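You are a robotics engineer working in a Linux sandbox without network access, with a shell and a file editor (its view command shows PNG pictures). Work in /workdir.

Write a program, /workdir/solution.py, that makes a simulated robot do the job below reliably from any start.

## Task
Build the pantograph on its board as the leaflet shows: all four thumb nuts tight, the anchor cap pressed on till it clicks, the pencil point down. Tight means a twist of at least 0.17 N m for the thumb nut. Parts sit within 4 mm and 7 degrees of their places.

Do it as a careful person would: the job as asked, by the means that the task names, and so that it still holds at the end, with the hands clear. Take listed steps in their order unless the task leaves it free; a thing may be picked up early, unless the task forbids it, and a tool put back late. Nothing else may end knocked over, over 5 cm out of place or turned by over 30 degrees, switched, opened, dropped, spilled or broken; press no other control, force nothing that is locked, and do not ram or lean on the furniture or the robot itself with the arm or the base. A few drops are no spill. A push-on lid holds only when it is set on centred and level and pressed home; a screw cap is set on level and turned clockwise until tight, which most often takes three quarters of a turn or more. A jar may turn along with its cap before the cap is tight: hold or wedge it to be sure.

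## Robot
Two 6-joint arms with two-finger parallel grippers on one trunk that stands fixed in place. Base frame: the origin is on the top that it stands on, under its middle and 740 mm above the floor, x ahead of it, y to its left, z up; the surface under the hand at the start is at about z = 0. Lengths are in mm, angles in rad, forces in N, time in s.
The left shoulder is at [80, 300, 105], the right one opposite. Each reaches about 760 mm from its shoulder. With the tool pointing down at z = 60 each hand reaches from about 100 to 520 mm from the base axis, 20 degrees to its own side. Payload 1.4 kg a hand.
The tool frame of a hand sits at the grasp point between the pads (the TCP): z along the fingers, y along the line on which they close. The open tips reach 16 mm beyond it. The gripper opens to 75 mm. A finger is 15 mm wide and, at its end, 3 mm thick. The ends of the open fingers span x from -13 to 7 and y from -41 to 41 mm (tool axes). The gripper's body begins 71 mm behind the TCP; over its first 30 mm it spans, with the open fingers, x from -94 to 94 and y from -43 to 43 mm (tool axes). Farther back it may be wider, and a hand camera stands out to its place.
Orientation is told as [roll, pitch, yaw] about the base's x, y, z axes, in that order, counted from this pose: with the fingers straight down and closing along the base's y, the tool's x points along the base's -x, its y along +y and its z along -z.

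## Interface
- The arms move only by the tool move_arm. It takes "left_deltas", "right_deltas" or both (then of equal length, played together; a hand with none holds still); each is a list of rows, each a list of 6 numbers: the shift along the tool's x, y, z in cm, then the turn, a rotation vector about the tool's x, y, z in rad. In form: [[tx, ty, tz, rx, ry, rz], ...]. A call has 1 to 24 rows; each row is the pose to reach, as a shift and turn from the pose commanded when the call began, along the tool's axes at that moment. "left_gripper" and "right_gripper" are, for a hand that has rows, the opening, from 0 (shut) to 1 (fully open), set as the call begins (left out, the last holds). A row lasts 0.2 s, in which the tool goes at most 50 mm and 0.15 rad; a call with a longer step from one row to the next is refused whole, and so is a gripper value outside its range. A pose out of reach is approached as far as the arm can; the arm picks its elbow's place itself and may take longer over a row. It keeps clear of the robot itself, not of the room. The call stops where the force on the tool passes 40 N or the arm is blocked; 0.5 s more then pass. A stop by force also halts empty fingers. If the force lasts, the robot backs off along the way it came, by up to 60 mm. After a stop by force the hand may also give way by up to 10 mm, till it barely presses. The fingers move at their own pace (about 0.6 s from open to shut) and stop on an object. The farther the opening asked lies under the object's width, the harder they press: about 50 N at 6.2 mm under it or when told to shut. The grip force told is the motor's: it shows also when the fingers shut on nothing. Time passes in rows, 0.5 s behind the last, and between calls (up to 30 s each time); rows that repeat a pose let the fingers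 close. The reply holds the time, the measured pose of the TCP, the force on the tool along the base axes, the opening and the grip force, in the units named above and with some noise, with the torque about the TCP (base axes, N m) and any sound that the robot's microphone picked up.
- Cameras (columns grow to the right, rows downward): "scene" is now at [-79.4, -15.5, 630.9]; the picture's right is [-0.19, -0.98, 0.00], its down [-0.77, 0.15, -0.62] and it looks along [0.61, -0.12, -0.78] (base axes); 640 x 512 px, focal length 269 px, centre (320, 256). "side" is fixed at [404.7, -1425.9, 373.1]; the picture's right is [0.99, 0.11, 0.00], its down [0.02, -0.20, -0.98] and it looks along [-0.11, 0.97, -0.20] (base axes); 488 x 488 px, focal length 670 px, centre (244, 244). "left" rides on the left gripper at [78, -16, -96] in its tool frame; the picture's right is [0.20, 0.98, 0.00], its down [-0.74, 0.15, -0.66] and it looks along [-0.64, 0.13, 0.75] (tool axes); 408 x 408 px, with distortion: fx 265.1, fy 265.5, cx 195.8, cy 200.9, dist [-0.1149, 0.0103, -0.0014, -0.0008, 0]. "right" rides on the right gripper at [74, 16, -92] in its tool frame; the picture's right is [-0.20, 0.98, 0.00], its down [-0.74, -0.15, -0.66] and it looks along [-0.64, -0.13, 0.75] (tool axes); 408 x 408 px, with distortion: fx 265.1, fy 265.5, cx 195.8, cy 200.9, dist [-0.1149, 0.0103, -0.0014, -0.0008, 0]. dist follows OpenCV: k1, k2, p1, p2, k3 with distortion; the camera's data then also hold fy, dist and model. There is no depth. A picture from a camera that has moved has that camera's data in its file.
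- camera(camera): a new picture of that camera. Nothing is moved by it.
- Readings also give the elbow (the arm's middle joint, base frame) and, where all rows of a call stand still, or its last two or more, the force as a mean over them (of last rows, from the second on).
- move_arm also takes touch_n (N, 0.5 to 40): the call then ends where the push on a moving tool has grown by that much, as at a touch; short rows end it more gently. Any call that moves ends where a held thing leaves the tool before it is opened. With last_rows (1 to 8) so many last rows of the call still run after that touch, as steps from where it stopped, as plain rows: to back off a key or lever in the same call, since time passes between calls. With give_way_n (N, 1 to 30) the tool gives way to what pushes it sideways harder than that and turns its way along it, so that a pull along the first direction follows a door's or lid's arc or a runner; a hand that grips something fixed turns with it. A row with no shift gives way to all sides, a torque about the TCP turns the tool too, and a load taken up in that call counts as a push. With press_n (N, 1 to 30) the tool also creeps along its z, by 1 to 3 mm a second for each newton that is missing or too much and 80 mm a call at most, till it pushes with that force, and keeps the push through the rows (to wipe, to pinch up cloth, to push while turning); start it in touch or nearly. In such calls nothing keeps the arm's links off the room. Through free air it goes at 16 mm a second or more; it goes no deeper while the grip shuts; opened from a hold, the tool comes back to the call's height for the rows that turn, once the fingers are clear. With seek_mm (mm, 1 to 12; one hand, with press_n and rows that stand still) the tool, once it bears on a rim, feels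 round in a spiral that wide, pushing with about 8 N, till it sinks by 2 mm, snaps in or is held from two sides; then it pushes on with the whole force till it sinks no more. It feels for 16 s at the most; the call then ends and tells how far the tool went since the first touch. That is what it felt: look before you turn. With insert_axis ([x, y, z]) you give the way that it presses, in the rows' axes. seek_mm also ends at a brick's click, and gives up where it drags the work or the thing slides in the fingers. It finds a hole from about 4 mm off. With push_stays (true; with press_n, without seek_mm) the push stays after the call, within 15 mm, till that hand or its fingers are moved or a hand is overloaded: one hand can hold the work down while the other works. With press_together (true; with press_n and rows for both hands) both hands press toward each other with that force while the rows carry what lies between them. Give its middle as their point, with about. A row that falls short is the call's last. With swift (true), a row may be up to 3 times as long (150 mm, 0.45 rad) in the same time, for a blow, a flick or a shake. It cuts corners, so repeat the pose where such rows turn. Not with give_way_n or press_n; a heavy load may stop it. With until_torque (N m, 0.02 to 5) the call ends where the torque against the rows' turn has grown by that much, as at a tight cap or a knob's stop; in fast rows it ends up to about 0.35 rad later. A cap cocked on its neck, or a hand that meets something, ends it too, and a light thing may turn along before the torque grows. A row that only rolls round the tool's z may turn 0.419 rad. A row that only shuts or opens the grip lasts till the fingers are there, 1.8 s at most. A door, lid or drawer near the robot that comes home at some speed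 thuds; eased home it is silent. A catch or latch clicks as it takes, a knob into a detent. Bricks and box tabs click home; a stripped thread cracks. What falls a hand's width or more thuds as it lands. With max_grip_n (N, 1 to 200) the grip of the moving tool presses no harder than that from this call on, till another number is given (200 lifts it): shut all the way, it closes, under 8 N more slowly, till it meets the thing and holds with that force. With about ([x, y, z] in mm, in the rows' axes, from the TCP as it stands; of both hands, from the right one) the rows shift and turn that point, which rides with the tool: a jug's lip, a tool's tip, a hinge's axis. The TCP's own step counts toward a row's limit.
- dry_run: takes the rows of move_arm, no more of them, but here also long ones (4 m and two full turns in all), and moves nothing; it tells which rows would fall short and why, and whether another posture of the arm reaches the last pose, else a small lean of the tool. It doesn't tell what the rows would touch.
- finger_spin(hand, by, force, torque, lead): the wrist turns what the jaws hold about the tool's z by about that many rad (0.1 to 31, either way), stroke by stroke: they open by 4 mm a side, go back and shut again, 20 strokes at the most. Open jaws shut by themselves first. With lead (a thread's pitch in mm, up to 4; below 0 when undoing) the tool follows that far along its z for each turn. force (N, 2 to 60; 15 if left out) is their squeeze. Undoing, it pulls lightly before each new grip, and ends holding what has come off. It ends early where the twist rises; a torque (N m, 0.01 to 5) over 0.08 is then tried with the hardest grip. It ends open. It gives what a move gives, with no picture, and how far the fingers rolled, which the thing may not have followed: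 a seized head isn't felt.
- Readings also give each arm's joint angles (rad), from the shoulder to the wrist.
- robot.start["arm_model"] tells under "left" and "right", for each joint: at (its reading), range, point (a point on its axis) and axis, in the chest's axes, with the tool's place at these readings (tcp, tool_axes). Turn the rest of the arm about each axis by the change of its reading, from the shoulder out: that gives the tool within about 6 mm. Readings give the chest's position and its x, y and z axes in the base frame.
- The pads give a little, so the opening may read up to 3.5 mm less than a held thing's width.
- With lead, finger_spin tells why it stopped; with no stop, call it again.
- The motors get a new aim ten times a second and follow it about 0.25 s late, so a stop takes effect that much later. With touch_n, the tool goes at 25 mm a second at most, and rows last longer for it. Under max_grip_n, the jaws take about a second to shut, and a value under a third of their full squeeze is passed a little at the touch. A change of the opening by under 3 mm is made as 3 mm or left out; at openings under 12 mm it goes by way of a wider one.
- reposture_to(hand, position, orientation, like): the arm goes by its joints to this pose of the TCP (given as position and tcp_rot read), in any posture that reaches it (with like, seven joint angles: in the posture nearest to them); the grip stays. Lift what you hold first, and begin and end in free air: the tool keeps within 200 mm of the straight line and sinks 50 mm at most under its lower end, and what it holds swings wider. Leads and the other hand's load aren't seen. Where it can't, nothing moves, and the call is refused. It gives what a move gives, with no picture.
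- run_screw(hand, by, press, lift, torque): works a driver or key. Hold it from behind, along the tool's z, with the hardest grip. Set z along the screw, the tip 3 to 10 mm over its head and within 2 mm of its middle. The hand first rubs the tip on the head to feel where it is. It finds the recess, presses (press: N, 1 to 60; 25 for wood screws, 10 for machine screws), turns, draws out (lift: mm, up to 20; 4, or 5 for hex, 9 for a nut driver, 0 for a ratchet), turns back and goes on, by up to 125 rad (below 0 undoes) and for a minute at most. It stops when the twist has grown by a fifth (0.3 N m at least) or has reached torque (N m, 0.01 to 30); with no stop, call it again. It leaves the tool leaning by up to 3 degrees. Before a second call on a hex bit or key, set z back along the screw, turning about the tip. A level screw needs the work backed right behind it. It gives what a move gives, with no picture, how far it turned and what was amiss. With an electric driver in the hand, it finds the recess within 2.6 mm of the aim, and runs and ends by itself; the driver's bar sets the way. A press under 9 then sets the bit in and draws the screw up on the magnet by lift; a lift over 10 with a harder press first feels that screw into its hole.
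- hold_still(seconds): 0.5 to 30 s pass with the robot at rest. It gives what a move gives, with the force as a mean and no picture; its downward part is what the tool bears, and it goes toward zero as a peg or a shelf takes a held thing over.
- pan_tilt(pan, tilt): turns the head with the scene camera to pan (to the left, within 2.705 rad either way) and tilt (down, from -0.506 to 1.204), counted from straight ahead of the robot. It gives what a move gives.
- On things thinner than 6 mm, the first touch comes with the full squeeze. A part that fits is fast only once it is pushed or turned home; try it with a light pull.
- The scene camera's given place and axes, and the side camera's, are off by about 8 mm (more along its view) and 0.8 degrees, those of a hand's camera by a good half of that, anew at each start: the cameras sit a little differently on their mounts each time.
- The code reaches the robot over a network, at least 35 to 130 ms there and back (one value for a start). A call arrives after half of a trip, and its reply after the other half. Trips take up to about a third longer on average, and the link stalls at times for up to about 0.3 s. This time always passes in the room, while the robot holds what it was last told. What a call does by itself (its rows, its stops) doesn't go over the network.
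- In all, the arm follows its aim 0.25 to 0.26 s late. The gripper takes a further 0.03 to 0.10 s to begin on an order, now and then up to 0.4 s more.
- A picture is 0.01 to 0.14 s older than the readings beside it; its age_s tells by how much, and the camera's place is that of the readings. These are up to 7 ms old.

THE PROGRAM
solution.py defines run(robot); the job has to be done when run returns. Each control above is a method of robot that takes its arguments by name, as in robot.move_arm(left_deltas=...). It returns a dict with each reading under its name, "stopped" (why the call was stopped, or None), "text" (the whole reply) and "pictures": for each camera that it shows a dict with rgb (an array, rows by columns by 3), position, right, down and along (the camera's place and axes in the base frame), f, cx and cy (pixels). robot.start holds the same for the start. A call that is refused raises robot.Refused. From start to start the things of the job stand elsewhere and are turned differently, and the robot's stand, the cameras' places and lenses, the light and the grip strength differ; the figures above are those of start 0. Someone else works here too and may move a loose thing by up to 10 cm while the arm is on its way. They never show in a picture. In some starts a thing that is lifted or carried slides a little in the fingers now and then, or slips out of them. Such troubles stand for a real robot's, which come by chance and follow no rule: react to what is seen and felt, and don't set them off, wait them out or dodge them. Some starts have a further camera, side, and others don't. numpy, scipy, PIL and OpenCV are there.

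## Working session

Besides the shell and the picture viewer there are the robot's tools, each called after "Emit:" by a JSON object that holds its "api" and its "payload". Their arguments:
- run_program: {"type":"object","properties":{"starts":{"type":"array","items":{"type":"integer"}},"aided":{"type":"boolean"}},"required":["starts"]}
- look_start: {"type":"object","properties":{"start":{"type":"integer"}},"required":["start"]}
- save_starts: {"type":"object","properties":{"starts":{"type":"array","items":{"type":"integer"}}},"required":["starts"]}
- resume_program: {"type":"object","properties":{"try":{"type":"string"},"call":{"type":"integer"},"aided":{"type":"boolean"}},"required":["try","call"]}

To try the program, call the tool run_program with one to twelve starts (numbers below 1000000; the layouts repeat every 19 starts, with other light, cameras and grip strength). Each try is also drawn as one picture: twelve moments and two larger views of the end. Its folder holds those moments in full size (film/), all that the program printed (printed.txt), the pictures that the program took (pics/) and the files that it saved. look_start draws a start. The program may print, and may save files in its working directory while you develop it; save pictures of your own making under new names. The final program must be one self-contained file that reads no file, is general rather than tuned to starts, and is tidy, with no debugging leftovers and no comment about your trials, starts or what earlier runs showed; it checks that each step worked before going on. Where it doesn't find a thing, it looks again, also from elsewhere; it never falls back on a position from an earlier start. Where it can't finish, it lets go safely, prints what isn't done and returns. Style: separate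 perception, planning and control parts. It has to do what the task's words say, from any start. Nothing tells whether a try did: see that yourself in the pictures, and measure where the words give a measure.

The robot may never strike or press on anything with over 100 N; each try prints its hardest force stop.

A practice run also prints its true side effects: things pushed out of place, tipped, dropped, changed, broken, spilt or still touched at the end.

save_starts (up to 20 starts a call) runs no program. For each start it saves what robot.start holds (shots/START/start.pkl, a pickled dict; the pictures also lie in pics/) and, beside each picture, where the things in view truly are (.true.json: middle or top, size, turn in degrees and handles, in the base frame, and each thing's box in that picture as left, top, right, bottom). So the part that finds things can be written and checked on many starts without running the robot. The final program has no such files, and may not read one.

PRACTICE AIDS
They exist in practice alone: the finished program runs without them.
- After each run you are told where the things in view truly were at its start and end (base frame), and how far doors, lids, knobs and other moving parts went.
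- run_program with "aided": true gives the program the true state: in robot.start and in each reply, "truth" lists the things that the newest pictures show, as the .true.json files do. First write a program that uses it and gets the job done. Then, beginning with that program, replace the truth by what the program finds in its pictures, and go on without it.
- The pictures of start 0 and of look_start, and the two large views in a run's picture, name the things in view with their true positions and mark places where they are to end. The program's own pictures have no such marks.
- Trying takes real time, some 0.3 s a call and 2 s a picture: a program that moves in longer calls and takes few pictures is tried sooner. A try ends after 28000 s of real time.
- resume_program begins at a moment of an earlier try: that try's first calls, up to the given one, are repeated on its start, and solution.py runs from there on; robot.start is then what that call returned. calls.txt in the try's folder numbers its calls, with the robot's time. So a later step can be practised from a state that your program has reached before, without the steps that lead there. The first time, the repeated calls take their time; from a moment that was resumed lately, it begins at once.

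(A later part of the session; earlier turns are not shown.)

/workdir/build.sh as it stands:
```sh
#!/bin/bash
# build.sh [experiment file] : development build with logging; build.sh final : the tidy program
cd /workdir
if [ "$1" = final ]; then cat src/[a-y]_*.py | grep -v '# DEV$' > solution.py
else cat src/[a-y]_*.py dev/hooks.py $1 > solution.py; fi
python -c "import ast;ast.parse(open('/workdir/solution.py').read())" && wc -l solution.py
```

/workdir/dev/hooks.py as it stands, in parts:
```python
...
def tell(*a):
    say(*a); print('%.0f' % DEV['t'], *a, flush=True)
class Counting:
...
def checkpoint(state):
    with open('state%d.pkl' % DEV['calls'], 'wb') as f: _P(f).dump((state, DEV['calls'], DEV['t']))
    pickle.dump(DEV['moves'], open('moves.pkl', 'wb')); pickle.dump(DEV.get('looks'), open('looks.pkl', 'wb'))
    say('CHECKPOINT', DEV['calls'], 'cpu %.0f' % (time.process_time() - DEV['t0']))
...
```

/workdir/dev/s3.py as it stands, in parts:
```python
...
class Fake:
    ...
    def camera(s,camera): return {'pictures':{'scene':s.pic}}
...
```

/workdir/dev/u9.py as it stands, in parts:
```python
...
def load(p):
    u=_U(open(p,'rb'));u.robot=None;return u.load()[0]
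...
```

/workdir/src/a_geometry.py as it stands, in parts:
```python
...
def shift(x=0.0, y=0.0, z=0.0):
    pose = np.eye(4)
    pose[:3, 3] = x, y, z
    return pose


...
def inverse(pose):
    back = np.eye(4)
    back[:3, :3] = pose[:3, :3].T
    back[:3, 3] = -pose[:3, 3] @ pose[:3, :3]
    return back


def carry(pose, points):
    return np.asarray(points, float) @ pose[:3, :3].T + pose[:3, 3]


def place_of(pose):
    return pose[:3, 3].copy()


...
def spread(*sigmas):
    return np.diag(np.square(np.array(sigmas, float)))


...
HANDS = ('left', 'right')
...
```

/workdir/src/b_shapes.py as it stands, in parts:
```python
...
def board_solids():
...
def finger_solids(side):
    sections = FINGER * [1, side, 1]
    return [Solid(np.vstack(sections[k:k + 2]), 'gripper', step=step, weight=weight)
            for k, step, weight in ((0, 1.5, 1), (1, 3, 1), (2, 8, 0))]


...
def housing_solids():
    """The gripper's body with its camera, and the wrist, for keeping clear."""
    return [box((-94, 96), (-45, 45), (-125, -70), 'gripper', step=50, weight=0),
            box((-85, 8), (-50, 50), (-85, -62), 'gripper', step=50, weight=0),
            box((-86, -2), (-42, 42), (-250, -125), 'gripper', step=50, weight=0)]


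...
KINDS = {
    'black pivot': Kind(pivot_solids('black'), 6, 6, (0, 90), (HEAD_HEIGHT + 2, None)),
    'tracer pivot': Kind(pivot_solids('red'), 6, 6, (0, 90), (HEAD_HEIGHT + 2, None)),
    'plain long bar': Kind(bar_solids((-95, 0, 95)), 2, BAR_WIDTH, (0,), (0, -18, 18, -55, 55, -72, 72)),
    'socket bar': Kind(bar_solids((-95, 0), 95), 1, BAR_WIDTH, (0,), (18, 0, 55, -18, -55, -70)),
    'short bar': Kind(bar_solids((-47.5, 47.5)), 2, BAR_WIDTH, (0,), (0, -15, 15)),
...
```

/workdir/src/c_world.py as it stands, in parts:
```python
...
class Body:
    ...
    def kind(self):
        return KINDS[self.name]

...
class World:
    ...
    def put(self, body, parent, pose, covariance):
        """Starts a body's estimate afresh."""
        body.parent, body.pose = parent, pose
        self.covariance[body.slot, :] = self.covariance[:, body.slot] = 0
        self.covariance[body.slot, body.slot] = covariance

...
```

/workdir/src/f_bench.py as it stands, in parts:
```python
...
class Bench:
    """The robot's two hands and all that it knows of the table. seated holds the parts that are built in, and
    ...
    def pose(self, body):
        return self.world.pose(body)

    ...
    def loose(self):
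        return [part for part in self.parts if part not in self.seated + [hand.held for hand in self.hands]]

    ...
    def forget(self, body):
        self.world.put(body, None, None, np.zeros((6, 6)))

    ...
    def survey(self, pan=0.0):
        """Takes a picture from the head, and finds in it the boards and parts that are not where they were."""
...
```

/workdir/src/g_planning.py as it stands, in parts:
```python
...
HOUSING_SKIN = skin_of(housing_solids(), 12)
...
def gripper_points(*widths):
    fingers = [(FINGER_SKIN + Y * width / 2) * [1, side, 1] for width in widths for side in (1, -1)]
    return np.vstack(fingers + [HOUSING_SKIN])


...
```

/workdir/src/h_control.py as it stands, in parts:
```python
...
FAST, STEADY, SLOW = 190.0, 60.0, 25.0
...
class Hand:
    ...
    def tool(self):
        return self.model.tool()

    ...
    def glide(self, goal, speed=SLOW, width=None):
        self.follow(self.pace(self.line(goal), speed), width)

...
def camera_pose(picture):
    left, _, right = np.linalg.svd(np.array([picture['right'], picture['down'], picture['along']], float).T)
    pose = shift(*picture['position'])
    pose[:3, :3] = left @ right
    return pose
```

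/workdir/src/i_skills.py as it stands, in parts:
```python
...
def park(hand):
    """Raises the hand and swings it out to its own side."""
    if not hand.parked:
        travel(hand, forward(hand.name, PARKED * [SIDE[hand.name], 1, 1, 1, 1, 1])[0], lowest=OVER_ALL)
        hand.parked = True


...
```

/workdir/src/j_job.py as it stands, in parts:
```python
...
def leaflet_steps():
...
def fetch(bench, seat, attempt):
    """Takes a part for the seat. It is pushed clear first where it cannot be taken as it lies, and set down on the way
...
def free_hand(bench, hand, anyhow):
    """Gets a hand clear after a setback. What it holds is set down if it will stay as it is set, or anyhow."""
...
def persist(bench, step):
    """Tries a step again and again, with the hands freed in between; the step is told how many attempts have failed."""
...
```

```bash
cd /workdir && cat exp/res.py; cat dev/hooks.py; cat exp/k1.py
```

```text
def run(robot):
    robot = Counting(robot)
    bench = restore(robot, '/workdir/runs/045_start79/state1054.pkl')
    try:
        work(bench, bench.steps[:12])
    except Setback as s:
        tell('STOP', s)
    checkpoint(bench)


# ---------------------------------------------------------------- development hooks
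import pickle, sys, time, os
np.set_printoptions(precision=2, suppress=True, linewidth=200)
DEV = dict(t=0.0, n=0, fits=[], calls=0, moves=[], draw=True, t0=time.process_time())
def say(*a):
    with open('log.txt', 'a') as f: print('%6.1f c%d' % (DEV['t'], DEV['calls']), *a, file=f)
def tell(*a):
    say(*a); print('%.0f' % DEV['t'], *a, flush=True)
class Counting:
    def __init__(s, robot): s.r = robot; s.start = robot.start; s.Refused = robot.Refused
    def __getattr__(s, name):
        f = getattr(s.r, name)
        def call(**k):
            o = f(**k); DEV['calls'] += 1
            if 't' in o: DEV['t'] = o['t']
            if 'truth' in o: DEV['truth'] = o['truth']
            DEV['last'] = o
            return o
        return call
def log_move(hand, before, chunk):
    DEV['moves'].append((DEV['t'], hand.name, before[0], before[1], np.array(chunk), hand.joints.copy(), np.r_[hand.reply[hand.name + '_contact_force'], hand.reply[hand.name + '_torque']]))
    if hand.reply['stopped']: say('STOPPED', hand.reply['stopped'])
def log_fit(view, body, pose, cov, fit):
    DEV['fits'].append((body, pose, cov, fit))
def overlay(view, items, scale=2):
    im = (255 * (((view.image - 10) / 255).clip(0, 1)) ** .8).astype(np.uint8)[..., ::-1]
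    im = cv2.resize(im, None, fx=scale, fy=scale, interpolation=cv2.INTER_CUBIC)
    for body, pose in items:
        o = Outline(view, body, pose)
        if len(o.points) < 1: continue
        seen, found, off, n = o.measure(pose, 2); px = o.trace(pose)[0]
        for p, s, f, d in zip(px, seen, found, off):
            if s: cv2.circle(im, tuple((((p + .5) * scale - .5) * 8).round().astype(int).tolist()), 6, (0, 255, 0) if f and abs(d) < .9 else (0, 0, 255), -1, shift=3)
    return im[::-1, ::-1].copy() if im.shape[0] == im.shape[1] else im
def log_look(bench, hand):
    DEV['n'] += 1
    txt = []; view = bench.view
    W = bench.world; ix = W.bodies.index
    DEV.setdefault('looks', []).append(dict(call=DEV['calls'], info=view.info, cam=ix(view.camera), hand=hand and hand.name, tool=hand and hand.tool, held=hand and hand.held and ix(hand.held),
        bodies=[(b.name, W.pose(b) if b.known else None, ix(b.parent) if isinstance(b.parent, Body) else None) for b in W.bodies],
        fits=[(ix(b), p, c, f.pose, f.support, f.expected) for b, p, c, f in DEV['fits']], truth=DEV.get('truth')))
    for body, pose, cov, fit in DEV['fits']:
        if fit.expected > 8:
            d = twist_of(inverse(pose) @ fit.pose)
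            txt.append('%s%s %.0f q%.2f d%.1f/%.0f' % ('' if fit.good else '!', body.name.replace('pantograph ', '').replace(' ', '_'), fit.expected, fit.quality, np.linalg.norm(d[:3]), 1000 * np.linalg.norm(d[3:])))
    shown = list(dict.fromkeys([f[0] for f in DEV['fits'] if f[0].known] + ([] if hand else [p for p in bench.parts if p.known])))
    DEV['fits'] = []
    say('  look %d %s:' % (DEV['calls'], hand.name[0] if hand else 's'), '; '.join(txt))
    if DEV['draw']:
        cv2.imwrite('o%04d.jpg' % DEV['calls'], overlay(view, [(b, view.pose_of(b)) for b in shown]), [cv2.IMWRITE_JPEG_QUALITY, 85])
def log_guesses(bench, guesses):
    say('  guesses', len(guesses), guesses and guesses[0].part.kind.is_bar and guesses[0].ends, ' | '.join('%.2f %s%.0f z%.0f %s' % (g.score, 'S' if g.steady else 'u', tilt_of(g.pose) / DEG, carry(g.pose, g.part.kind.skin)[:, 2].min(), g.dev) for g in guesses[:4]).replace('np.float64', ''))
TRUE_NAME = {'black pivot': 'pivot', 'pencil': 'thick pencil'}
def truth_of(bench, part, truth=None):
    """the nearest true thing of this kind, and its offset from the estimate (relative to the nearest board seen)"""
    tr = truth or DEV.get('truth', []); c = [t for t in tr if t['name'] == TRUE_NAME.get(part.name, part.name)]
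    if not c or not part.known: return None
    sk = carry(bench.pose(part), part.kind.skin); mid = (sk.min(0) + sk.max(0)) / 2
    bs = [(b, t) for b in bench.boards for t in tr if t['name'] == b.name]
    if bs:
        b, t = min(bs, key=lambda bt: apart(place_of(bt[0].pose), mid))
        mid = carry(shift(*t['centre'][:2], 0) @ turn(Z * t['yaw'] * DEG) @ inverse(b.pose), mid)
    t = min(c, key=lambda t: apart(t['centre'], mid))
    return 'true-est %s low %.1f/%.1f tilt %s/%.0f' % ((np.array(t['centre'][:2]) - mid[:2]).round(1), t['foot_top_z'][0], sk[:, 2].min(), t['tilt'], tilt_of(bench.pose(part)) / DEG)
def true_offsets(name, site):
    tr = DEV.get('truth', []); b = [t for t in tr if t['name'] == 'pantograph board']
    if not b: return None
    B = shift(*b[0]['centre'][:2], 0) @ turn(Z * b[0]['yaw'] * DEG); p = carry(B, [*SITES[site], 0])
    c = [t for t in tr if t['name'] == TRUE_NAME.get(name, name)]
    if not c: return None
    t = min(c, key=lambda t: np.linalg.norm(np.array(t['centre'][:2]) - p[:2]))
    return 'true off %s z %s tilt %s yaw %s board %s %s' % ((np.array(t['centre'][:2]) - p[:2]).round(1), t['foot_top_z'], t['tilt'], t['yaw'] - b[0]['yaw'], b[0]['centre'][:2], b[0]['yaw'])
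class _P(pickle.Pickler):
    def persistent_id(s, o):
        if isinstance(o, Counting): return ('robot',)
        if isinstance(o, type) and globals().get(o.__name__) is o and o.__module__ == __name__: return ('class', o.__name__)
class _U(pickle.Unpickler):
    def persistent_load(s, p): return s.robot if p[0] == 'robot' else globals()[p[1]]
def checkpoint(state):
    with open('state%d.pkl' % DEV['calls'], 'wb') as f: _P(f).dump((state, DEV['calls'], DEV['t']))
    pickle.dump(DEV['moves'], open('moves.pkl', 'wb')); pickle.dump(DEV.get('looks'), open('looks.pkl', 'wb'))
    say('CHECKPOINT', DEV['calls'], 'cpu %.0f' % (time.process_time() - DEV['t0']))
def restore(robot, path):
    u = _U(open(path, 'rb')); u.robot = robot; state, DEV['calls'], DEV['t'] = u.load()
    bench = state if isinstance(state, Bench) else state.bench
    for s in getattr(bench, 'steps', []):
        if not hasattr(s, 'pushes'): s.pushes = []
        if not hasattr(s, 'confirmed'): s.confirmed = s.part is not None
    for p in bench.parts: p.solids = KINDS[p.name].solids
    bench.board.solids, bench.rack.solids, bench.tray.solids = board_solids(), rack_solids(), tray_solids()
    for h in bench.hands:
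        for f, s in zip(h.fingers, (1, -1)): f.solids = finger_solids(s)
    return state
def probe(bench, hand, nut):
    if not os.path.exists('/workdir/tmp/probe'): return
    path = hand.arc(hand.tool, bench.middle(nut), -4 * DEG, 0.035); aims = hand.leading(path); q = hand.joints[5]; hand.send(aims + aims[-1:] * 2)
    tell('PROBE Tz', hand.reply[hand.name + '_torque'][2], 'lag %.0f turned %.1f' % ((hand.aim - hand.joints)[5] * 1e3, (hand.joints[5] - q) / DEG))

import traceback
def log_mishap(m):
    if not isinstance(m, Setback): tell(traceback.format_exc()[-700:])
    tell('SETBACK', str(m)[:110])
def run(robot):
    robot = Counting(robot)
    bench, steps = Bench(robot), leaflet_steps()
    bench.steps = steps
    persist(bench, functools.partial(prepare, bench))
    seat = steps[0]
    persist(bench, functools.partial(fetch, bench, seat))
    hand = seat.transfer.hand; part = hand.held
    travel(hand, shift(0, 0, 42) @ seat.transfer.target @ inverse(part.pose))
    out = []
    for k, (x, y, a) in enumerate([(.9, 0, 0), (0, .9, 0), (-.9, 0, 0), (0, -.9, 0), (0, 0, 10), (0, 0, -10), (.7, .7, -9), (-.7, .7, 9)]):
        try:
            seat.trial = shift(x, y) @ turn(Z * a * DEG)
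            check_grip(bench, hand)
            hand.glide(tool_for(bench, part, seat, seat.entry + HOVER))
            gap = line_up(bench, hand, seat); point = place_of(part.pose); res = 'X'; zs = []
            for stage, (push, ang) in enumerate([(1.5, None), (3.5, None), (0, 0), (0, 10), (0, -20), (7, None)]):
                if ang is None: hand.sink(offset_from(bench, part, seat)[2], point, push)
                else: hand.rock(point, ang * DEG)
                z = offset_seen(bench, hand, seat)[2]; zs.append(int(round(z)))
                say('STAGE', k, stage, z, hand.reply[hand.name + '_contact_force'], true_offsets(part.name, 'left'))
                if z < 3.5: res = stage; break
            out.append('%s%s' % (res, zs[:-1] if res != 'X' else zs))
            hand.relax()
            hand.sink(offset_from(bench, part, seat)[2] - 14, point)
            bench.unsettle(bench.board, 1, 0.005)
            hand.glide(shift(0, 0, 42 - offset_from(bench, part, seat)[2]) @ hand.tool)
        except Setback as s:
            out.append(str(s)[:30])
    tell(hand.name, ' '.join(out).replace(', ', ','))
    checkpoint(bench)
```

```bash
cd /workdir && cat src/f_bench.py
```

```text
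# ======================================================================================================
# Perception: keeping track of the things on the table
# ======================================================================================================

PART_NAMES = ('pencil', 'socket bar', 'plain long bar', *['short bar'] * 2, 'tracer pivot', *['black pivot'] * 3,
              *['thumb nut'] * 4, 'anchor cap')
FACING_ROBOT = np.arange(-130, -49, 4) * DEG


class Bench:
    """The robot's two hands and all that it knows of the table. seated holds the parts that are built in, and
    astray tells that a board is no longer where it is thought to be."""

    def __init__(self, robot):
        self.robot, self.world = robot, World()
        add = self.world.add
        self.hands = [Hand(robot, self.world, name) for name in HANDS]
        for hand, other in zip(self.hands, self.hands[::-1]):
            hand.other = other
        self.head = add('head', [], None, np.eye(4))
        self.head_camera = add('camera', [], self.head, np.eye(4), spread(6, 6, 11, 0.01, 0.01, 0.01))
        add('stand', stand_solids(), None, np.eye(4))
        self.leaflet = add('leaflet', leaflet_solids())
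        self.board = add('pantograph board', board_solids())
        self.rack, self.tray = add('bar board', rack_solids()), add('pivot board', tray_solids())
        self.boards = [self.board, self.rack, self.tray]
        self.parts = [add(name, KINDS[name].solids) for name in PART_NAMES]
        self.seated, self.astray, self.view = [], False, None

    def pose(self, body):
        return self.world.pose(body)

    def middle(self, part):
        return carry(self.pose(part), part.kind.middle)

    def loose(self):
        return [part for part in self.parts if part not in self.seated + [hand.held for hand in self.hands]]

    def board_near(self, place):
        return min(self.boards, key=lambda board: apart(place_of(board.pose), place))

    def forget(self, body):
        self.world.put(body, None, None, np.zeros((6, 6)))

    def unsettle(self, body, distance, angle):
        self.world.doubt(body, sliding(self.pose(body), distance, angle))

    def lay(self, part, pose, covariance):
        """Starts the estimate of a loose part, counted from the board that it lies on, if any."""
        under = [board for board in self.boards
                 if (np.abs(place_of(inverse(self.pose(board)) @ pose)) < board.solids[0].vertices.max(0))[:2].all()]
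        parent = under[0] if under else None
        self.world.put(part, parent, inverse(self.pose(parent)) @ pose, covariance)

    def gripped(self, hand, part, grip):
        """The part is now between the jaws, which have centred it and laid their faces against it."""
        world = self.world
        world.hand_over(part, hand.model)
        hand.held = part
        say('in hand', twist_of(part.pose @ grip) * [1, 1, 1, 1e3, 1e3, 1e3])  # DEV
        axes = adjoint(grip @ shift(0, 0, 8))
        world.doubt(part, axes @ spread(0.4, 2, 0.3, 0.04, 0.01, 0.04) @ axes.T)
        world.doubt(part, spread(0, 0, 0, 0, 0, 0.2 * part.kind.is_pivot))
        trust = np.diag([0, 1 / 0.2 ** 2, 0, 1 / 0.006 ** 2, 0, part.kind.is_bar / 0.006 ** 2])
        back = np.linalg.inv(axes)
        world.fuse(hand.model, part, inverse(grip), back.T @ trust @ back, np.zeros((6, 6)))

    # Measuring things that are about where they are thought to be

    def fit(self, body, extra=0.0, whole=False):
        """Fits a body to the newest view; extra is more doubt about its pose."""
        pose, matrix = self.world.between(self.view.camera, body)
        covariance = matrix @ self.world.covariance @ matrix.T + extra
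        fit = track(self.view, body, pose, covariance, whole)
        log_fit(self.view, body, pose, covariance, fit)  # DEV
        return fit

    def measure(self, body, extra=None, least=0.0):
        """Takes a good fit into the estimate. Where the body is not where it should be, tries with extra doubt."""
        fit, camera = self.fit(body), self.view.camera
        if extra is not None and fit.expected > 12 and fit.quality < 0.7:
            first, second = self.fit(body, whole=True), self.fit(body, extra, whole=True)
            gain, rise = second.quality - first.quality, (self.pose(camera) @ (second.pose - first.pose))[2, 3]
            fair = gain > 0.2 and second.quality > 0.72 and rise < 2
            if second.good and second.support > first.support + 6 and (fair or gain > 0.45):
                say('MOVED', body.name, twist_of(inverse(first.pose) @ second.pose) * [1, 1, 1, 1e3, 1e3, 1e3])  # DEV
                self.world.doubt(body, extra)
                floor = spread(*[0.5] * 3, *[0.003] * 3) + self.depth_doubt(body, second.pose)
                self.world.fuse(camera, body, second.seen, second.information, floor)
                fit = self.fit(body)
        if fit.good and fit.quality > least:
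            floor = spread(*[0.05] * 3, *[2e-4] * 3) if body in self.boards else spread(*[0.2] * 3, *[0.005] * 3)
            self.world.fuse(camera, body, fit.seen, fit.information, floor + self.depth_doubt(body, fit.pose))
        return fit

    def depth_doubt(self, body, pose):
        """A part's size in the picture tells little of its distance, as glare and shade shift its edges by a pixel."""
        ray = place_of(inverse(pose)) - body.solids[0].middle
        error = np.r_[ray * np.linalg.norm(ray) / (self.view.focal[0] * body.solids[0].radius), 0, 0, 0]
        return np.outer(error, error) * (body.name in KINDS)

    def look(self, hand, part=None, extra=None):
        """Takes a picture with the hand's camera, measures the boards and what is built, and gives the part's fit."""
        reply = self.robot.camera(camera=hand.name)
        hand.listen(reply)
        view = self.view = View(self.world, hand.camera, reply['pictures'][hand.name])
        if hand.held is None and hand.width > 12 and hand.finger_looks < 6:
            hand.finger_looks += 1
            for finger in hand.fingers:
                self.measure(finger)
            view.mask_fingers()

        def distance(body):
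            return np.linalg.norm(place_of(view.pose_of(body)))

        for board in sorted(self.boards, key=distance):
            if distance(board) < 420:
                self.follow_board(board)
        for other in self.seated:
            if other is not part and distance(other) < 240:
                self.measure(other)
        fit = part and self.measure(part, extra)
        log_look(self, hand)  # DEV
        return fit

    def follow_board(self, board):
        for distance, angle in ((6, 0.04), (20, 0.08)):
            fit = self.measure(board, sliding(self.pose(board), distance, angle))
            if fit.support > 0.3 * fit.expected - 5:
                return
        if not self.astray:
            self.astray = True
            raise Setback(f'the {board.name} is no longer where it was')

    # Finding things

    def survey(self, pan=0.0):
        """Takes a picture from the head, and finds in it the boards and parts that are not where they were."""
        self.robot.pan_tilt(pan=pan, tilt=1.0)
        picture = self.robot.camera(camera='scene')['pictures']['scene']
        self.head.pose = camera_pose(picture)
        self.view = View(self.world, self.head_camera, picture)
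        self.find_boards()
        if all(board.known for board in self.boards):
            self.find_parts()
        log_look(self, None)  # DEV

    def find_boards(self):
        view, lost = self.view, [board for board in self.boards if not (board.known and self.measure(board).good)]
        if not lost:
            return
        colours = Colours(view)

        def matches(board, woods, top, count):
            found = sightings(view, colours.evidence(*woods), board.solids[0].vertices, top, FACING_ROBOT, 6, count)
            return [pose @ shift(0, 0, -top) for score, pose in found if score > 0.25]

        walnut, pine = matches(self.board, ['walnut'], BOARD_TOP, 1), matches(self.rack, ['pine', 'beech'], PINE_TOP, 2)
        if self.rack.known:
            pine.sort(key=lambda pose: apart(place_of(pose), place_of(self.rack.pose)))
        else:
            beech, back = colours.evidence('beech'), inverse(self.pose(view.camera))
            pine.sort(key=lambda pose: -beech[view.silhouette([(self.rack.solids[0], back @ pose)], 0)].mean())
        for board, pose in [*zip([self.board], walnut), *zip([self.rack, self.tray], pine if len(pine) == 2 else [])]:
            if board in lost:
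                self.world.put(board, None, pose, sliding(pose, 7, 0.04))
                self.measure(board)
        if self.board.known and not self.leaflet.known:
            pose = self.board.pose @ shift(25, 160, 0)
            self.world.put(self.leaflet, None, pose, spread(40, 22, 0.1, 1e-3, 1e-3, 0.06))
            fit = max((self.fit(self.leaflet) for _ in range(4)), key=lambda fit: fit.support)
            self.leaflet.pose = self.pose(view.camera) @ fit.pose if fit.quality > 0.3 else pose

    def find_parts(self, but=None):
        """Forgets the loose parts that the newest view does not show in their places, and seeks those that are lost."""
        colours, loose = Colours(self.view), [part for part in self.loose() if part is not but]
        terrain = Terrain(self.world, loose)
        for part in loose:
            if part.known and self.credit(part, colours.unexplained(part), self.pose(part)) < 0.1:
                self.forget(part)
        for part in loose:
            if not part.known:
                self.find(part, colours.unexplained(part), terrain)

    def find(self, part, evidence, terrain):
        """Lays a part, in its usual way, where it best fits the newest view; a place far from its board counts less."""
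        def nearness(pose):
            return np.interp(apart(place_of(pose), self.home(part)), (350, 600), (1, 0.15))

        poses = [pose for _, sighting in part_sightings(self.view, evidence, part, 3)
                 for pose, _ in self.ways_to_lie(terrain, part, sighting, 2 if part.name == 'socket bar' else 1)]
        ways = [(np.nan_to_num(self.credit(part, evidence, pose)) * nearness(pose), pose) for pose in poses]
        ways += [(max(0.4, 3 * np.nan_to_num(self.credit(part, evidence, pose), nan=1)), pose)
                 for pose in self.in_tube(part)]
        best, pose = max(ways, key=lambda way: way[0], default=(0, None))
        say('found', part.name, '%.2f' % best, pose is not None and (place_of(pose), tilt_of(pose) / DEG))  # DEV
        if best > 0.15:
            self.lay(part, pose, sliding(pose, 4, 0.05))

    def credit(self, part, evidence, pose):
        """How plausible the newest view makes a pose of the part."""
        return plausibility(self.view, evidence, part, inverse(self.pose(self.view.camera)) @ pose)

    def home(self, part):
        return place_of((self.rack if part.kind.is_bar else self.tray).pose)

    def shows(self, part, least=0.2):
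        """Whether the newest view has the part's colours where the part should be, or cannot tell."""
        return not likeness(self.view, Colours(self.view).unexplained(part), part, self.view.pose_of(part)) < least

    def in_tube(self, part):
        return [self.pose(self.tray) @ shift(*TUBE_SITE, TUBE_FLOOR)] if part.name == 'pencil' else []

    def ways_to_lie(self, terrain, part, sighting, most=None):
        eye = place_of(self.pose(self.view.camera))
        return [(pose, steady) for attitude, steady in attitudes(part.kind, yaw_of(sighting))[:most]
                for pose in resting_poses(terrain, part.kind, eye, sighting, attitude)]

    def sight(self, part, place):
        """Where the newest view shows something like the part, as near to a place as may be."""
        evidence = Colours(self.view).unexplained(part)
        found = part_sightings(self.view, evidence, part, 4)
        found += [(1.0, shift(0, 0, TUBE_TOP) @ pose) for pose in self.in_tube(part)
                  if self.credit(part, evidence, pose) > 0.2]
        return max(found, key=lambda pair: pair[0] - apart(place_of(pair[1]), place) / 80, default=(0, None))[1]

    def guesses(self, part, sighting):
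        """The ways that the part may lie at a sighting."""
        near = self.board_near(place_of(sighting))
        ways = self.ways_to_lie(Terrain(self.world, self.loose()), part, sighting)
        ways += [(pose, False) for pose in self.in_tube(part) if apart(place_of(pose), place_of(sighting)) < 70]
        self.lay(part, sighting, sliding(sighting, 4, 0.05))
        return [Guess(self.world, part, near, pose, steady) for pose, steady in ways]

    def weed(self, guesses, count):
        """Tests guesses against the newest view and keeps the best."""
        evidence = Colours(self.view).unexplained(guesses[0].part) if guesses else None
        in_view = [guess for guess in guesses if guess.test(self.view, evidence)]
        return sorted(in_view, key=lambda guess: -guess.score)[:count]

    def adopt(self, guess):
        """Takes a guess as right; another part that was thought to be there is not."""
        part, pose = guess.part, self.pose(guess.near) @ guess.settled()
        self.lay(part, pose, guess.doubt(pose))
        self.measure(part, least=0.7)
        for other in self.loose():
            if other is not part and other.known and apart(self.middle(other), self.middle(part)) < 17:
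                self.forget(other)
```

```bash
cd /workdir && cat > exp/m1.py <<'EOF'
DONE = 11
def run(robot):
    robot = Counting(robot)
    robot.start = dict(robot.start, pictures={h: robot.camera(camera=h)['pictures'][h] for h in HANDS})
    bench, steps = Bench(robot), leaflet_steps()
    bench.steps = steps
    for hand in bench.hands:
        hand.glide(shift(0, 0, max(150 - hand.tool[2, 3], 0)) @ hand.tool, STEADY) if hand.tool[2, 3] < 140 else None
        park(hand)
    bench.survey()
    for part in bench.parts: bench.forget(part)
    for seat in steps[:DONE]:
        part = [p for p in bench.loose() if p.name == seat.name][0]
        bench.world.put(part, bench.board, seat.place, seat.play + spread(0, 0, 0, 0, 0, .3 * part.kind.is_pivot))
        bench.seated.append(part); seat.part, seat.confirmed, seat.done = part, True, True
    persist(bench, functools.partial(prepare, bench))
    checkpoint(bench)
    try:
        for a in range(2):
            try: fetch(bench, steps[DONE], a); break
            except Setback as s:
                tell('SETBACK', s)
                for h in bench.hands:
                    if not h.parked:
                        P = carry(h.tool, HOUSING_SKIN); G = carry(h.tool, gripper_points(h.width)[:-len(HOUSING_SKIN)]); B = inverse(bench.pose(bench.board))
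                        tell(h.name, 'tool', place_of(h.tool), h.tool[:3, 2], 'housing low', P[P[:, 2].argmin()], 'in board', carry(B, P[P[:, 2].argmin()]), 'finger low', G[G[:, 2].argmin()], 'F', h.reply[h.name + '_contact_force'], 'T', h.reply[h.name + '_torque'], 'lag', (h.aim - h.joints) * 1e3)
                        for c in ('scene', 'side'):
                            try: robot.camera(camera=c)
                            except Exception as e: tell(c, e)
                    free_hand(bench, h, False)
    except Setback as s:
        tell('STOP', s)
    checkpoint(bench)
EOF
./build.sh exp/m1.py
```

```text
2839 solution.py
```

Emit:
{"api": "resume_program", "payload": {"try": "051_start1000", "call": 1043, "aided": true}}

```text
start 1000: the program ran to its end; ended at 2068 s after 70 calls; force stops 0; side effects: none; picture: runs/052_start1000/film.png
truly, at the start (base frame, mm): pantograph board middle [346.0, -67.0, 23.0], turned -90.0 degrees; pivot middle [356.0, -306.0, 34.0], turned -94.0 degrees; pivot middle [280.0, -520.0, 21.0], turned -69.0 degrees; pivot middle [348.0, -418.0, 34.0], turned -94.0 degrees; tracer pivot middle [345.0, -474.0, 34.0], turned -94.0 degrees; plain long bar middle [427.0, 270.0, 30.0], turned -80.0 degrees; socket bar middle [372.0, 261.0, 37.0], turned -80.0 degrees; short bar middle [317.0, 251.0, 30.0], turned -80.0 degrees; short bar middle [262.0, 242.0, 30.0], turned -80.0 degrees; thick pencil middle [419.0, -423.0, 44.0], turned -94.0 degrees; thumb nut middle [233.0, -303.0, 12.0], turned -92.0 degrees; thumb nut middle [457.0, -513.0, 11.0], turned -68.0 degrees; thumb nut middle [250.0, -414.0, 25.0], turned 46.0 degrees; thumb nut middle [296.0, -475.0, 25.0], turned -70.0 degrees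; anchor cap middle [394.0, -347.0, 27.0], turned 99.0 degrees; bar board middle [344.0, 256.0, 13.0], turned -80.0 degrees
truly, at the end (base frame, mm): pantograph board middle [346.0, -67.0, 23.0], turned -90.0 degrees; pivot middle [418.0, -67.0, 32.0], turned -156.0 degrees; pivot middle [352.0, -134.0, 32.0], turned -36.0 degrees; tracer pivot middle [284.0, -68.0, 32.0], turned -31.0 degrees; plain long bar middle [351.0, 0.0, 33.0], turned -45.0 degrees; socket bar middle [351.0, -134.0, 48.0], turned -135.0 degrees; short bar middle [317.0, -34.0, 41.0], turned -135.0 degrees; short bar middle [318.0, -101.0, 33.0], turned -45.0 degrees; thick pencil middle [419.0, -424.0, 44.0], turned -94.0 degrees; thumb nut middle [120.0, 30.0, 12.0], turned 81.0 degrees; thumb nut middle [352.0, -134.0, 52.0], turned 14.0 degrees; thumb nut middle [418.0, -67.0, 52.0], turned 166.0 degrees; thumb nut middle [351.0, 0.0, 52.0], turned 87.0 degrees; anchor cap middle [394.0, -347.0, 27.0], turned 99.0 degrees; bar board middle [344.0, 256.0, 13.0], turned -80.0 degrees; pivot board middle [345.0, -390.0, 20.0], turned -94.0 degrees
2023 SETBACK the fingers do not get down round the thumb nut
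2023 left tool [129.82  24.    26.58] [-0.57  0.09 -0.82] housing low [241.64  56.58  28.11] in board [-124.36 -105.2    28.11] finger low [128.76  45.47  10.06] F [0.2, 1.5, 3.9] T [-0.02, -0.42, 0.09] lag [-7.69 19.48  0.86 -3.17 -1.08 -5.37]
2064 SETBACK the fingers do not get down round the thumb nut
2064 left tool [135.74  27.87  27.45] [-0.56  0.09 -0.82] housing low [232.91 -36.34  29.74] in board [ -34.93 -112.34   29.74] finger low [128.6    7.96  10.75] F [2.1, 3.4, 4.9] T [-0.14, -0.47, 0.35] lag [-20.    25.44   1.62  -6.32 -16.24 -11.92]
```

```bash
cd /workdir && ls runs/052_start1000/pics | grep -v json | grep -v 'left\|right'; grep -v 'look\|found\|guesses' runs/052_start1000/log.txt | cut -c1-260; python - <<'EOF'
import cv2,glob,numpy as np
fs=sorted(glob.glob('/workdir/runs/052_start1000/pics/*side.png'))
ims=[]
for f in fs[-2:]:
    im=cv2.imread(f);print(f,im.shape)
    ims.append(cv2.resize(im[180:320,140:320],None,fx=5,fy=5,interpolation=cv2.INTER_CUBIC))
cv2.imwrite('/workdir/tmp/s.png',np.hstack(ims))
EOF
```

```text
1117_scene.png
1119_scene.png
1121_scene.png
1123_scene.png
1154_scene.png
1155_side.png
1176_scene.png
1177_side.png
1974.8 c23 CHECKPOINT 23 cpu 14
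1997.8 c30 ADOPTED thumb nut true-est [6. 6.] low -5.0/-0.0 tilt 90/90
1997.8 c30 PLAN thumb nut cost 14.9 take 3.3 direct 19.6 left relay grip [-8.9   0.   17.66] lean -54 q [-0.98  0.58  0.17 -0.32 -0.49  0.75] [-1.36  0.14  0.6  -1.4  -0.01  0.08]
2010.0 c33 drift 3.2
2012.4 c35 drift 3.7
2023.2 c44 before grip true-est [4.5 2.7] low -5.0/-0.0 tilt 90/90 aside [0. 0. 0.] left [-0.39  0.06  6.48]
2023.2 c44 SETBACK the fingers do not get down round the thumb nut
2023.2 c44 left tool [129.82  24.    26.58] [-0.57  0.09 -0.82] housing low [241.64  56.58  28.11] in board [-124.36 -105.2    28.11] finger low [128.76  45.47  10.06] F [0.2, 1.5, 3.9] T [-0.02, -0.42, 0.09] lag [-7.69 19.48  0.86 -3.17 -1.08 -5.37]
2030.7 c50 MOVED pantograph board [  7.7   -3.99   3.71  -3.15 -13.64   1.36]
2039.3 c52 ADOPTED thumb nut true-est [ 2.4 -2.4] low -5.0/0.0 tilt 90/90
2039.3 c52 PLAN thumb nut cost 15.4 take 3.9 direct 20.3 left relay grip [-8.9   0.   17.66] lean -54 q [-0.98  0.55  0.21 -0.35 -0.51  0.77] [-1.36  0.14  0.59 -1.4  -0.01  0.08]
2051.5 c55 drift 4.8
2053.7 c57 drift 5.1
2064.2 c66 before grip true-est [ 1.1 -3.2] low -5.0/0.3 tilt 90/90 aside [0. 0. 0.] left [ 3.22 -2.89  9.53]
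2064.2 c66 SETBACK the fingers do not get down round the thumb nut
2064.2 c66 left tool [135.74  27.87  27.45] [-0.56  0.09 -0.82] housing low [232.91 -36.34  29.74] in board [ -34.93 -112.34   29.74] finger low [128.6    7.96  10.75] F [2.1, 3.4, 4.9] T [-0.14, -0.47, 0.35] lag [-20.    25.44   1.62  -6.32 -16.24 -11.92]
2067.6 c70 CHECKPOINT 70 cpu 33
/workdir/runs/052_start1000/pics/1155_side.png (488, 488, 3)
/workdir/runs/052_start1000/pics/1177_side.png (488, 488, 3)
```

View /workdir/tmp/s.png

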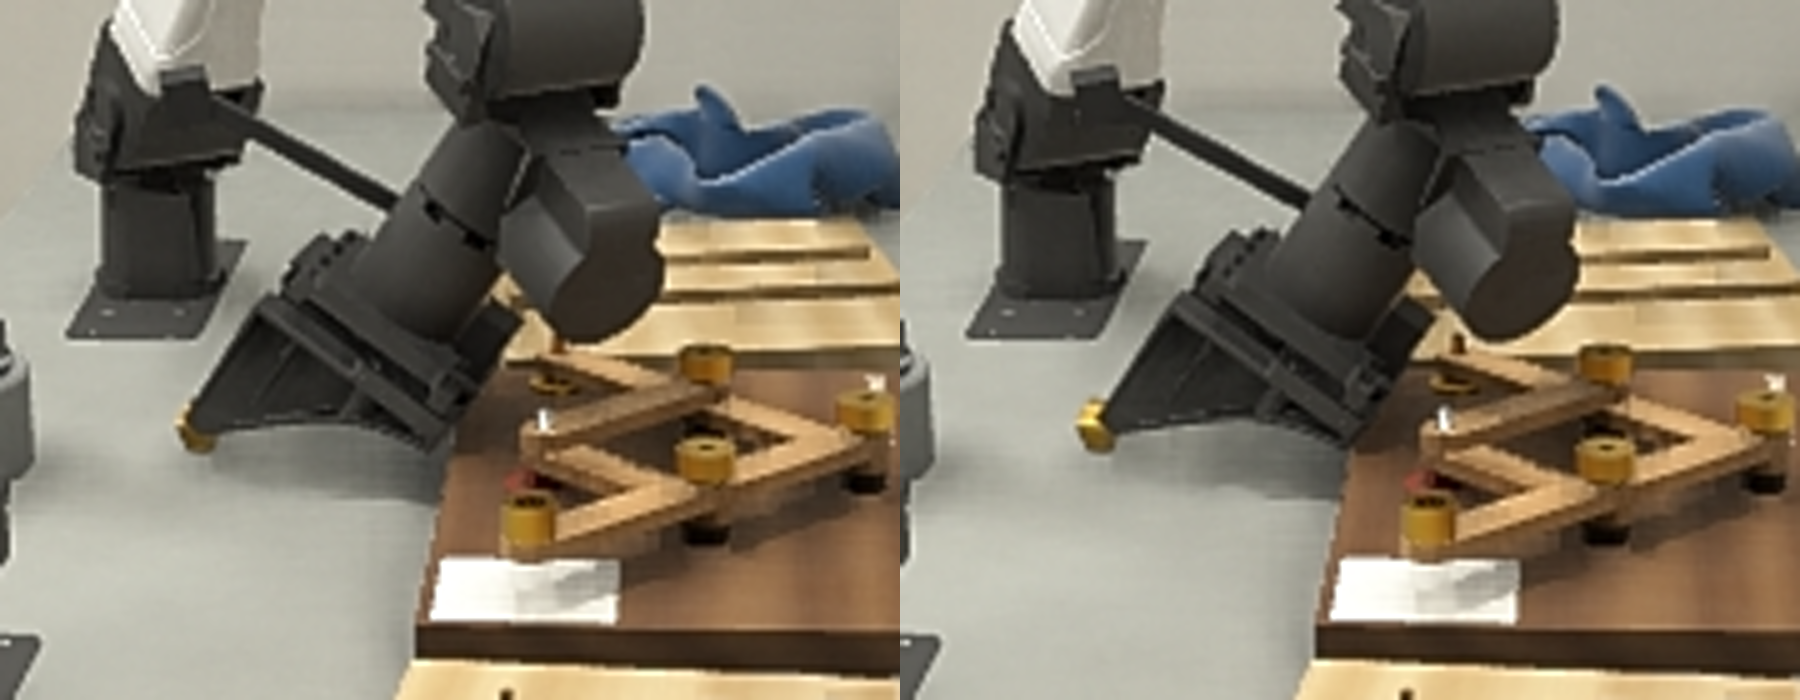

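```bash
cd /workdir && cat > /tmp/r2.py <<'EOF'
exec(open('/workdir/dev/lib.py').read())
import json
looks=pickle.load(open('/workdir/runs/052_start1000/looks.pkl','rb'))
ims=[]
for call,n in ((44,1155),(66,1177)):
    L=[l for l in looks if l['call']==call][0];T=L['tool']
    c=json.load(open(f'/workdir/runs/052_start1000/pics/{n}_side.json'));C=inverse(camera_pose(c))
    im=cv2.imread(f'/workdir/runs/052_start1000/pics/{n}_side.png');S=7
    im=cv2.resize(im[210:310,150:280],None,fx=S,fy=S,interpolation=cv2.INTER_CUBIC)
    def px(P):
        p=carry(C,P);return (np.c_[p[:,0]/p[:,2]*c['f']+c['cx']-150,p[:,1]/p[:,2]*c['f']+c['cy']-210]+.5)*S-.5
    nut=[b[1] for b in L['bodies'] if b[0]=='thumb nut' and b[1] is not None and b[1][0,3]<200][0]
    B=[b[1] for b in L['bodies'] if b[0]=='pantograph board'][0]
    corner=px(carry(B,[[165.2,-105.2,20]]))[0];print(corner)
    off=np.array([(416/5+140-150)*S,(627/5+180-210)*S])-corner;print(off/S)
    def dr(P,col):
        for p in px(P)+off: cv2.circle(im,tuple(p.round().astype(int).tolist()),1,col,-1)
    for so in housing_solids(): dr(carry(T,np.vstack([np.linspace(a,b,25) for a in so.vertices for b in so.vertices if (a!=b).sum()==1])),(0,0,255))
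    for side in (1,-1):
        for so in finger_solids(side): dr(carry(T,so.edges[:,0]+Y*side*19.5),(0,255,0))
    dr(carry(nut,KINDS['thumb nut'].skin),(255,0,0));dr(carry(B,board_solids()[0].edges[:,0]),(255,255,0))
    ims.append(im)
cv2.imwrite('/workdir/tmp/s.png',np.hstack(ims))
EOF
python /tmp/r2.py; grep -n "class Terrain" -A62 src/e_finding.py
```

```text
[513.02 640.28]
[-0.09  3.93]
[510.02 644.85]
[0.34 3.28]
7:class Terrain:
8-    """The height of all that stands on the table, but for some bodies, on a grid. The pencil is slim and easily
9-    overlooked, so its place in its tube always counts as taken."""
10-    CORNER, CELL, SHAPE = np.array([-300.0, -900.0]), 1.5, np.array([760, 1200])
11-    REACHES = (1.5, 4.5, 9.0, 18.0)
12-    DEPTHS = {'pine pocket': 5.0, 'walnut pocket': BOARD_TOP - POCKET_FLOOR}
13-    PENCIL_ROOM = lathe([(PENCIL_RADIUS, 0), (PENCIL_RADIUS, TUBE_FLOOR + PENCIL_LENGTH)], 'black', 12, TUBE_SITE)
14-
15-    def __init__(self, world, spared=()):
16-        self.heights = np.zeros(self.SHAPE, np.float32)
17-        for body in world.bodies:
18-            if body.known and body not in spared and not any(body.rides_on(arm) for arm in world.arms.values()):
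19-                for solid in body.solids + [self.PENCIL_ROOM] * (body.name == 'pivot board'):
20-                    self.add(solid, world.pose(body))
21-        sizes = [2 * round(reach / self.CELL) + 1 for reach in self.REACHES]
22-        self.widened = [cv2.dilate(self.heights, cv2.getStructuringElement(cv2.MORPH_ELLIPSE, (size, size))).ravel()
23-                        for size in sizes]
24-
25-    def add(self, solid, pose):
26-        depth = self.DEPTHS.get(MATERIALS[solid.material])
27-        corners = (carry(pose, solid.vertices)[:, :2] - self.CORNER) / self.CELL
28-        low, high = np.clip([corners.min(0), corners.max(0) + 2], 0, self.SHAPE).astype(int)
29-        if (solid.flat and not depth) or (high <= low).any():
30-            return
31-        inside = np.zeros(high - low, np.uint8)
32-        cv2.fillConvexPoly(inside, cv2.convexHull(((corners - low)[:, ::-1] * 8).round().astype(np.int32)), 1, shift=3)
33-        cells = np.argwhere(inside) + low
34-        planes = solid.planes @ inverse(pose)
35-        planes = planes[planes[:, 2] > 0.1]
36-        tops = (-((cells * self.CELL + self.CORNER) @ planes[:, :2].T + planes[:, 3]) / planes[:, 2]).min(1)
37-        self.heights[tuple(cells.T)] = tops - depth if depth else np.maximum(self.heights[tuple(cells.T)], tops)
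38-
39-    def cells(self, points):
40-        rows, columns = (((points[..., k] - self.CORNER[k]) / self.CELL + 0.5).astype(np.int32).clip(0, size - 1)
41-                         for k, size in enumerate(self.SHAPE))
42-        return rows * int(self.SHAPE[1]) + columns
43-
44-    def under(self, points):
45-        return self.heights.ravel()[self.cells(points)]
46-
47-    def gap(self, poses, points, enough):
48-        """For each pose, about how near these points that ride with it come to anything, up to enough."""
49-        gaps = []
50-        for batch in np.array_split(poses.astype(np.float32), len(poses) // 200 + 1):
51-            placed = (batch[:, :3, :3] @ points.T.astype(np.float32) + batch[:, :3, 3:]).transpose(0, 2, 1)
52-            cells = self.cells(placed)
53-            gaps.append(np.min([np.maximum((placed[..., 2] - widened[cells]).min(1), inner)
54-                                for inner, widened in zip((-np.inf,) + self.REACHES, self.widened)
55-                                if inner < enough], 0))
56-        return np.minimum(np.concatenate(gaps), enough)
57-
58-
59-# The tones that the materials have from above, against the table, and how much they vary. Sheen makes them
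60-# lighter and paler at once.
61-COLOURS = {'table': ((-0.1, 0, 0), (0.3, 0.035, 0.045)), 'paper': ((0.4, 0, 0), (0.2, 0.035, 0.045)),
62-           'walnut': ((-0.55, 0.275, 0.23), (0.22, 0.04, 0.055)), 'pine': ((-0.1, 0.125, 0.22), (0.32, 0.028, 0.05)),
63-           'beech': ((-0.25, 0.215, 0.29), (0.3, 0.034, 0.045)), 'brass': ((-0.65, 0.27, 0.78), (0.4, 0.09, 0.2)),
64-           'black': ((-1.35, 0.08, 0.09), (0.33, 0.09, 0.13)), 'red': ((-0.9, 0.78, 0.15), (0.37, 0.18, 0.15)),
65-           'blue': ((-0.6, -0.45, -0.35), (0.4, 0.18, 0.13))}
66-WHITENING = np.linalg.cholesky(np.linalg.inv([[1, -0.35, -0.3], [-0.35, 1, 0.65], [-0.3, 0.65, 1]]))
67-LOOK_ALIKES = {'red': ['ring'], 'black': ['walnut pocket', 'gripper']}
68-LINK_RADII = 45, 42, 55, 50, 50
69-
```

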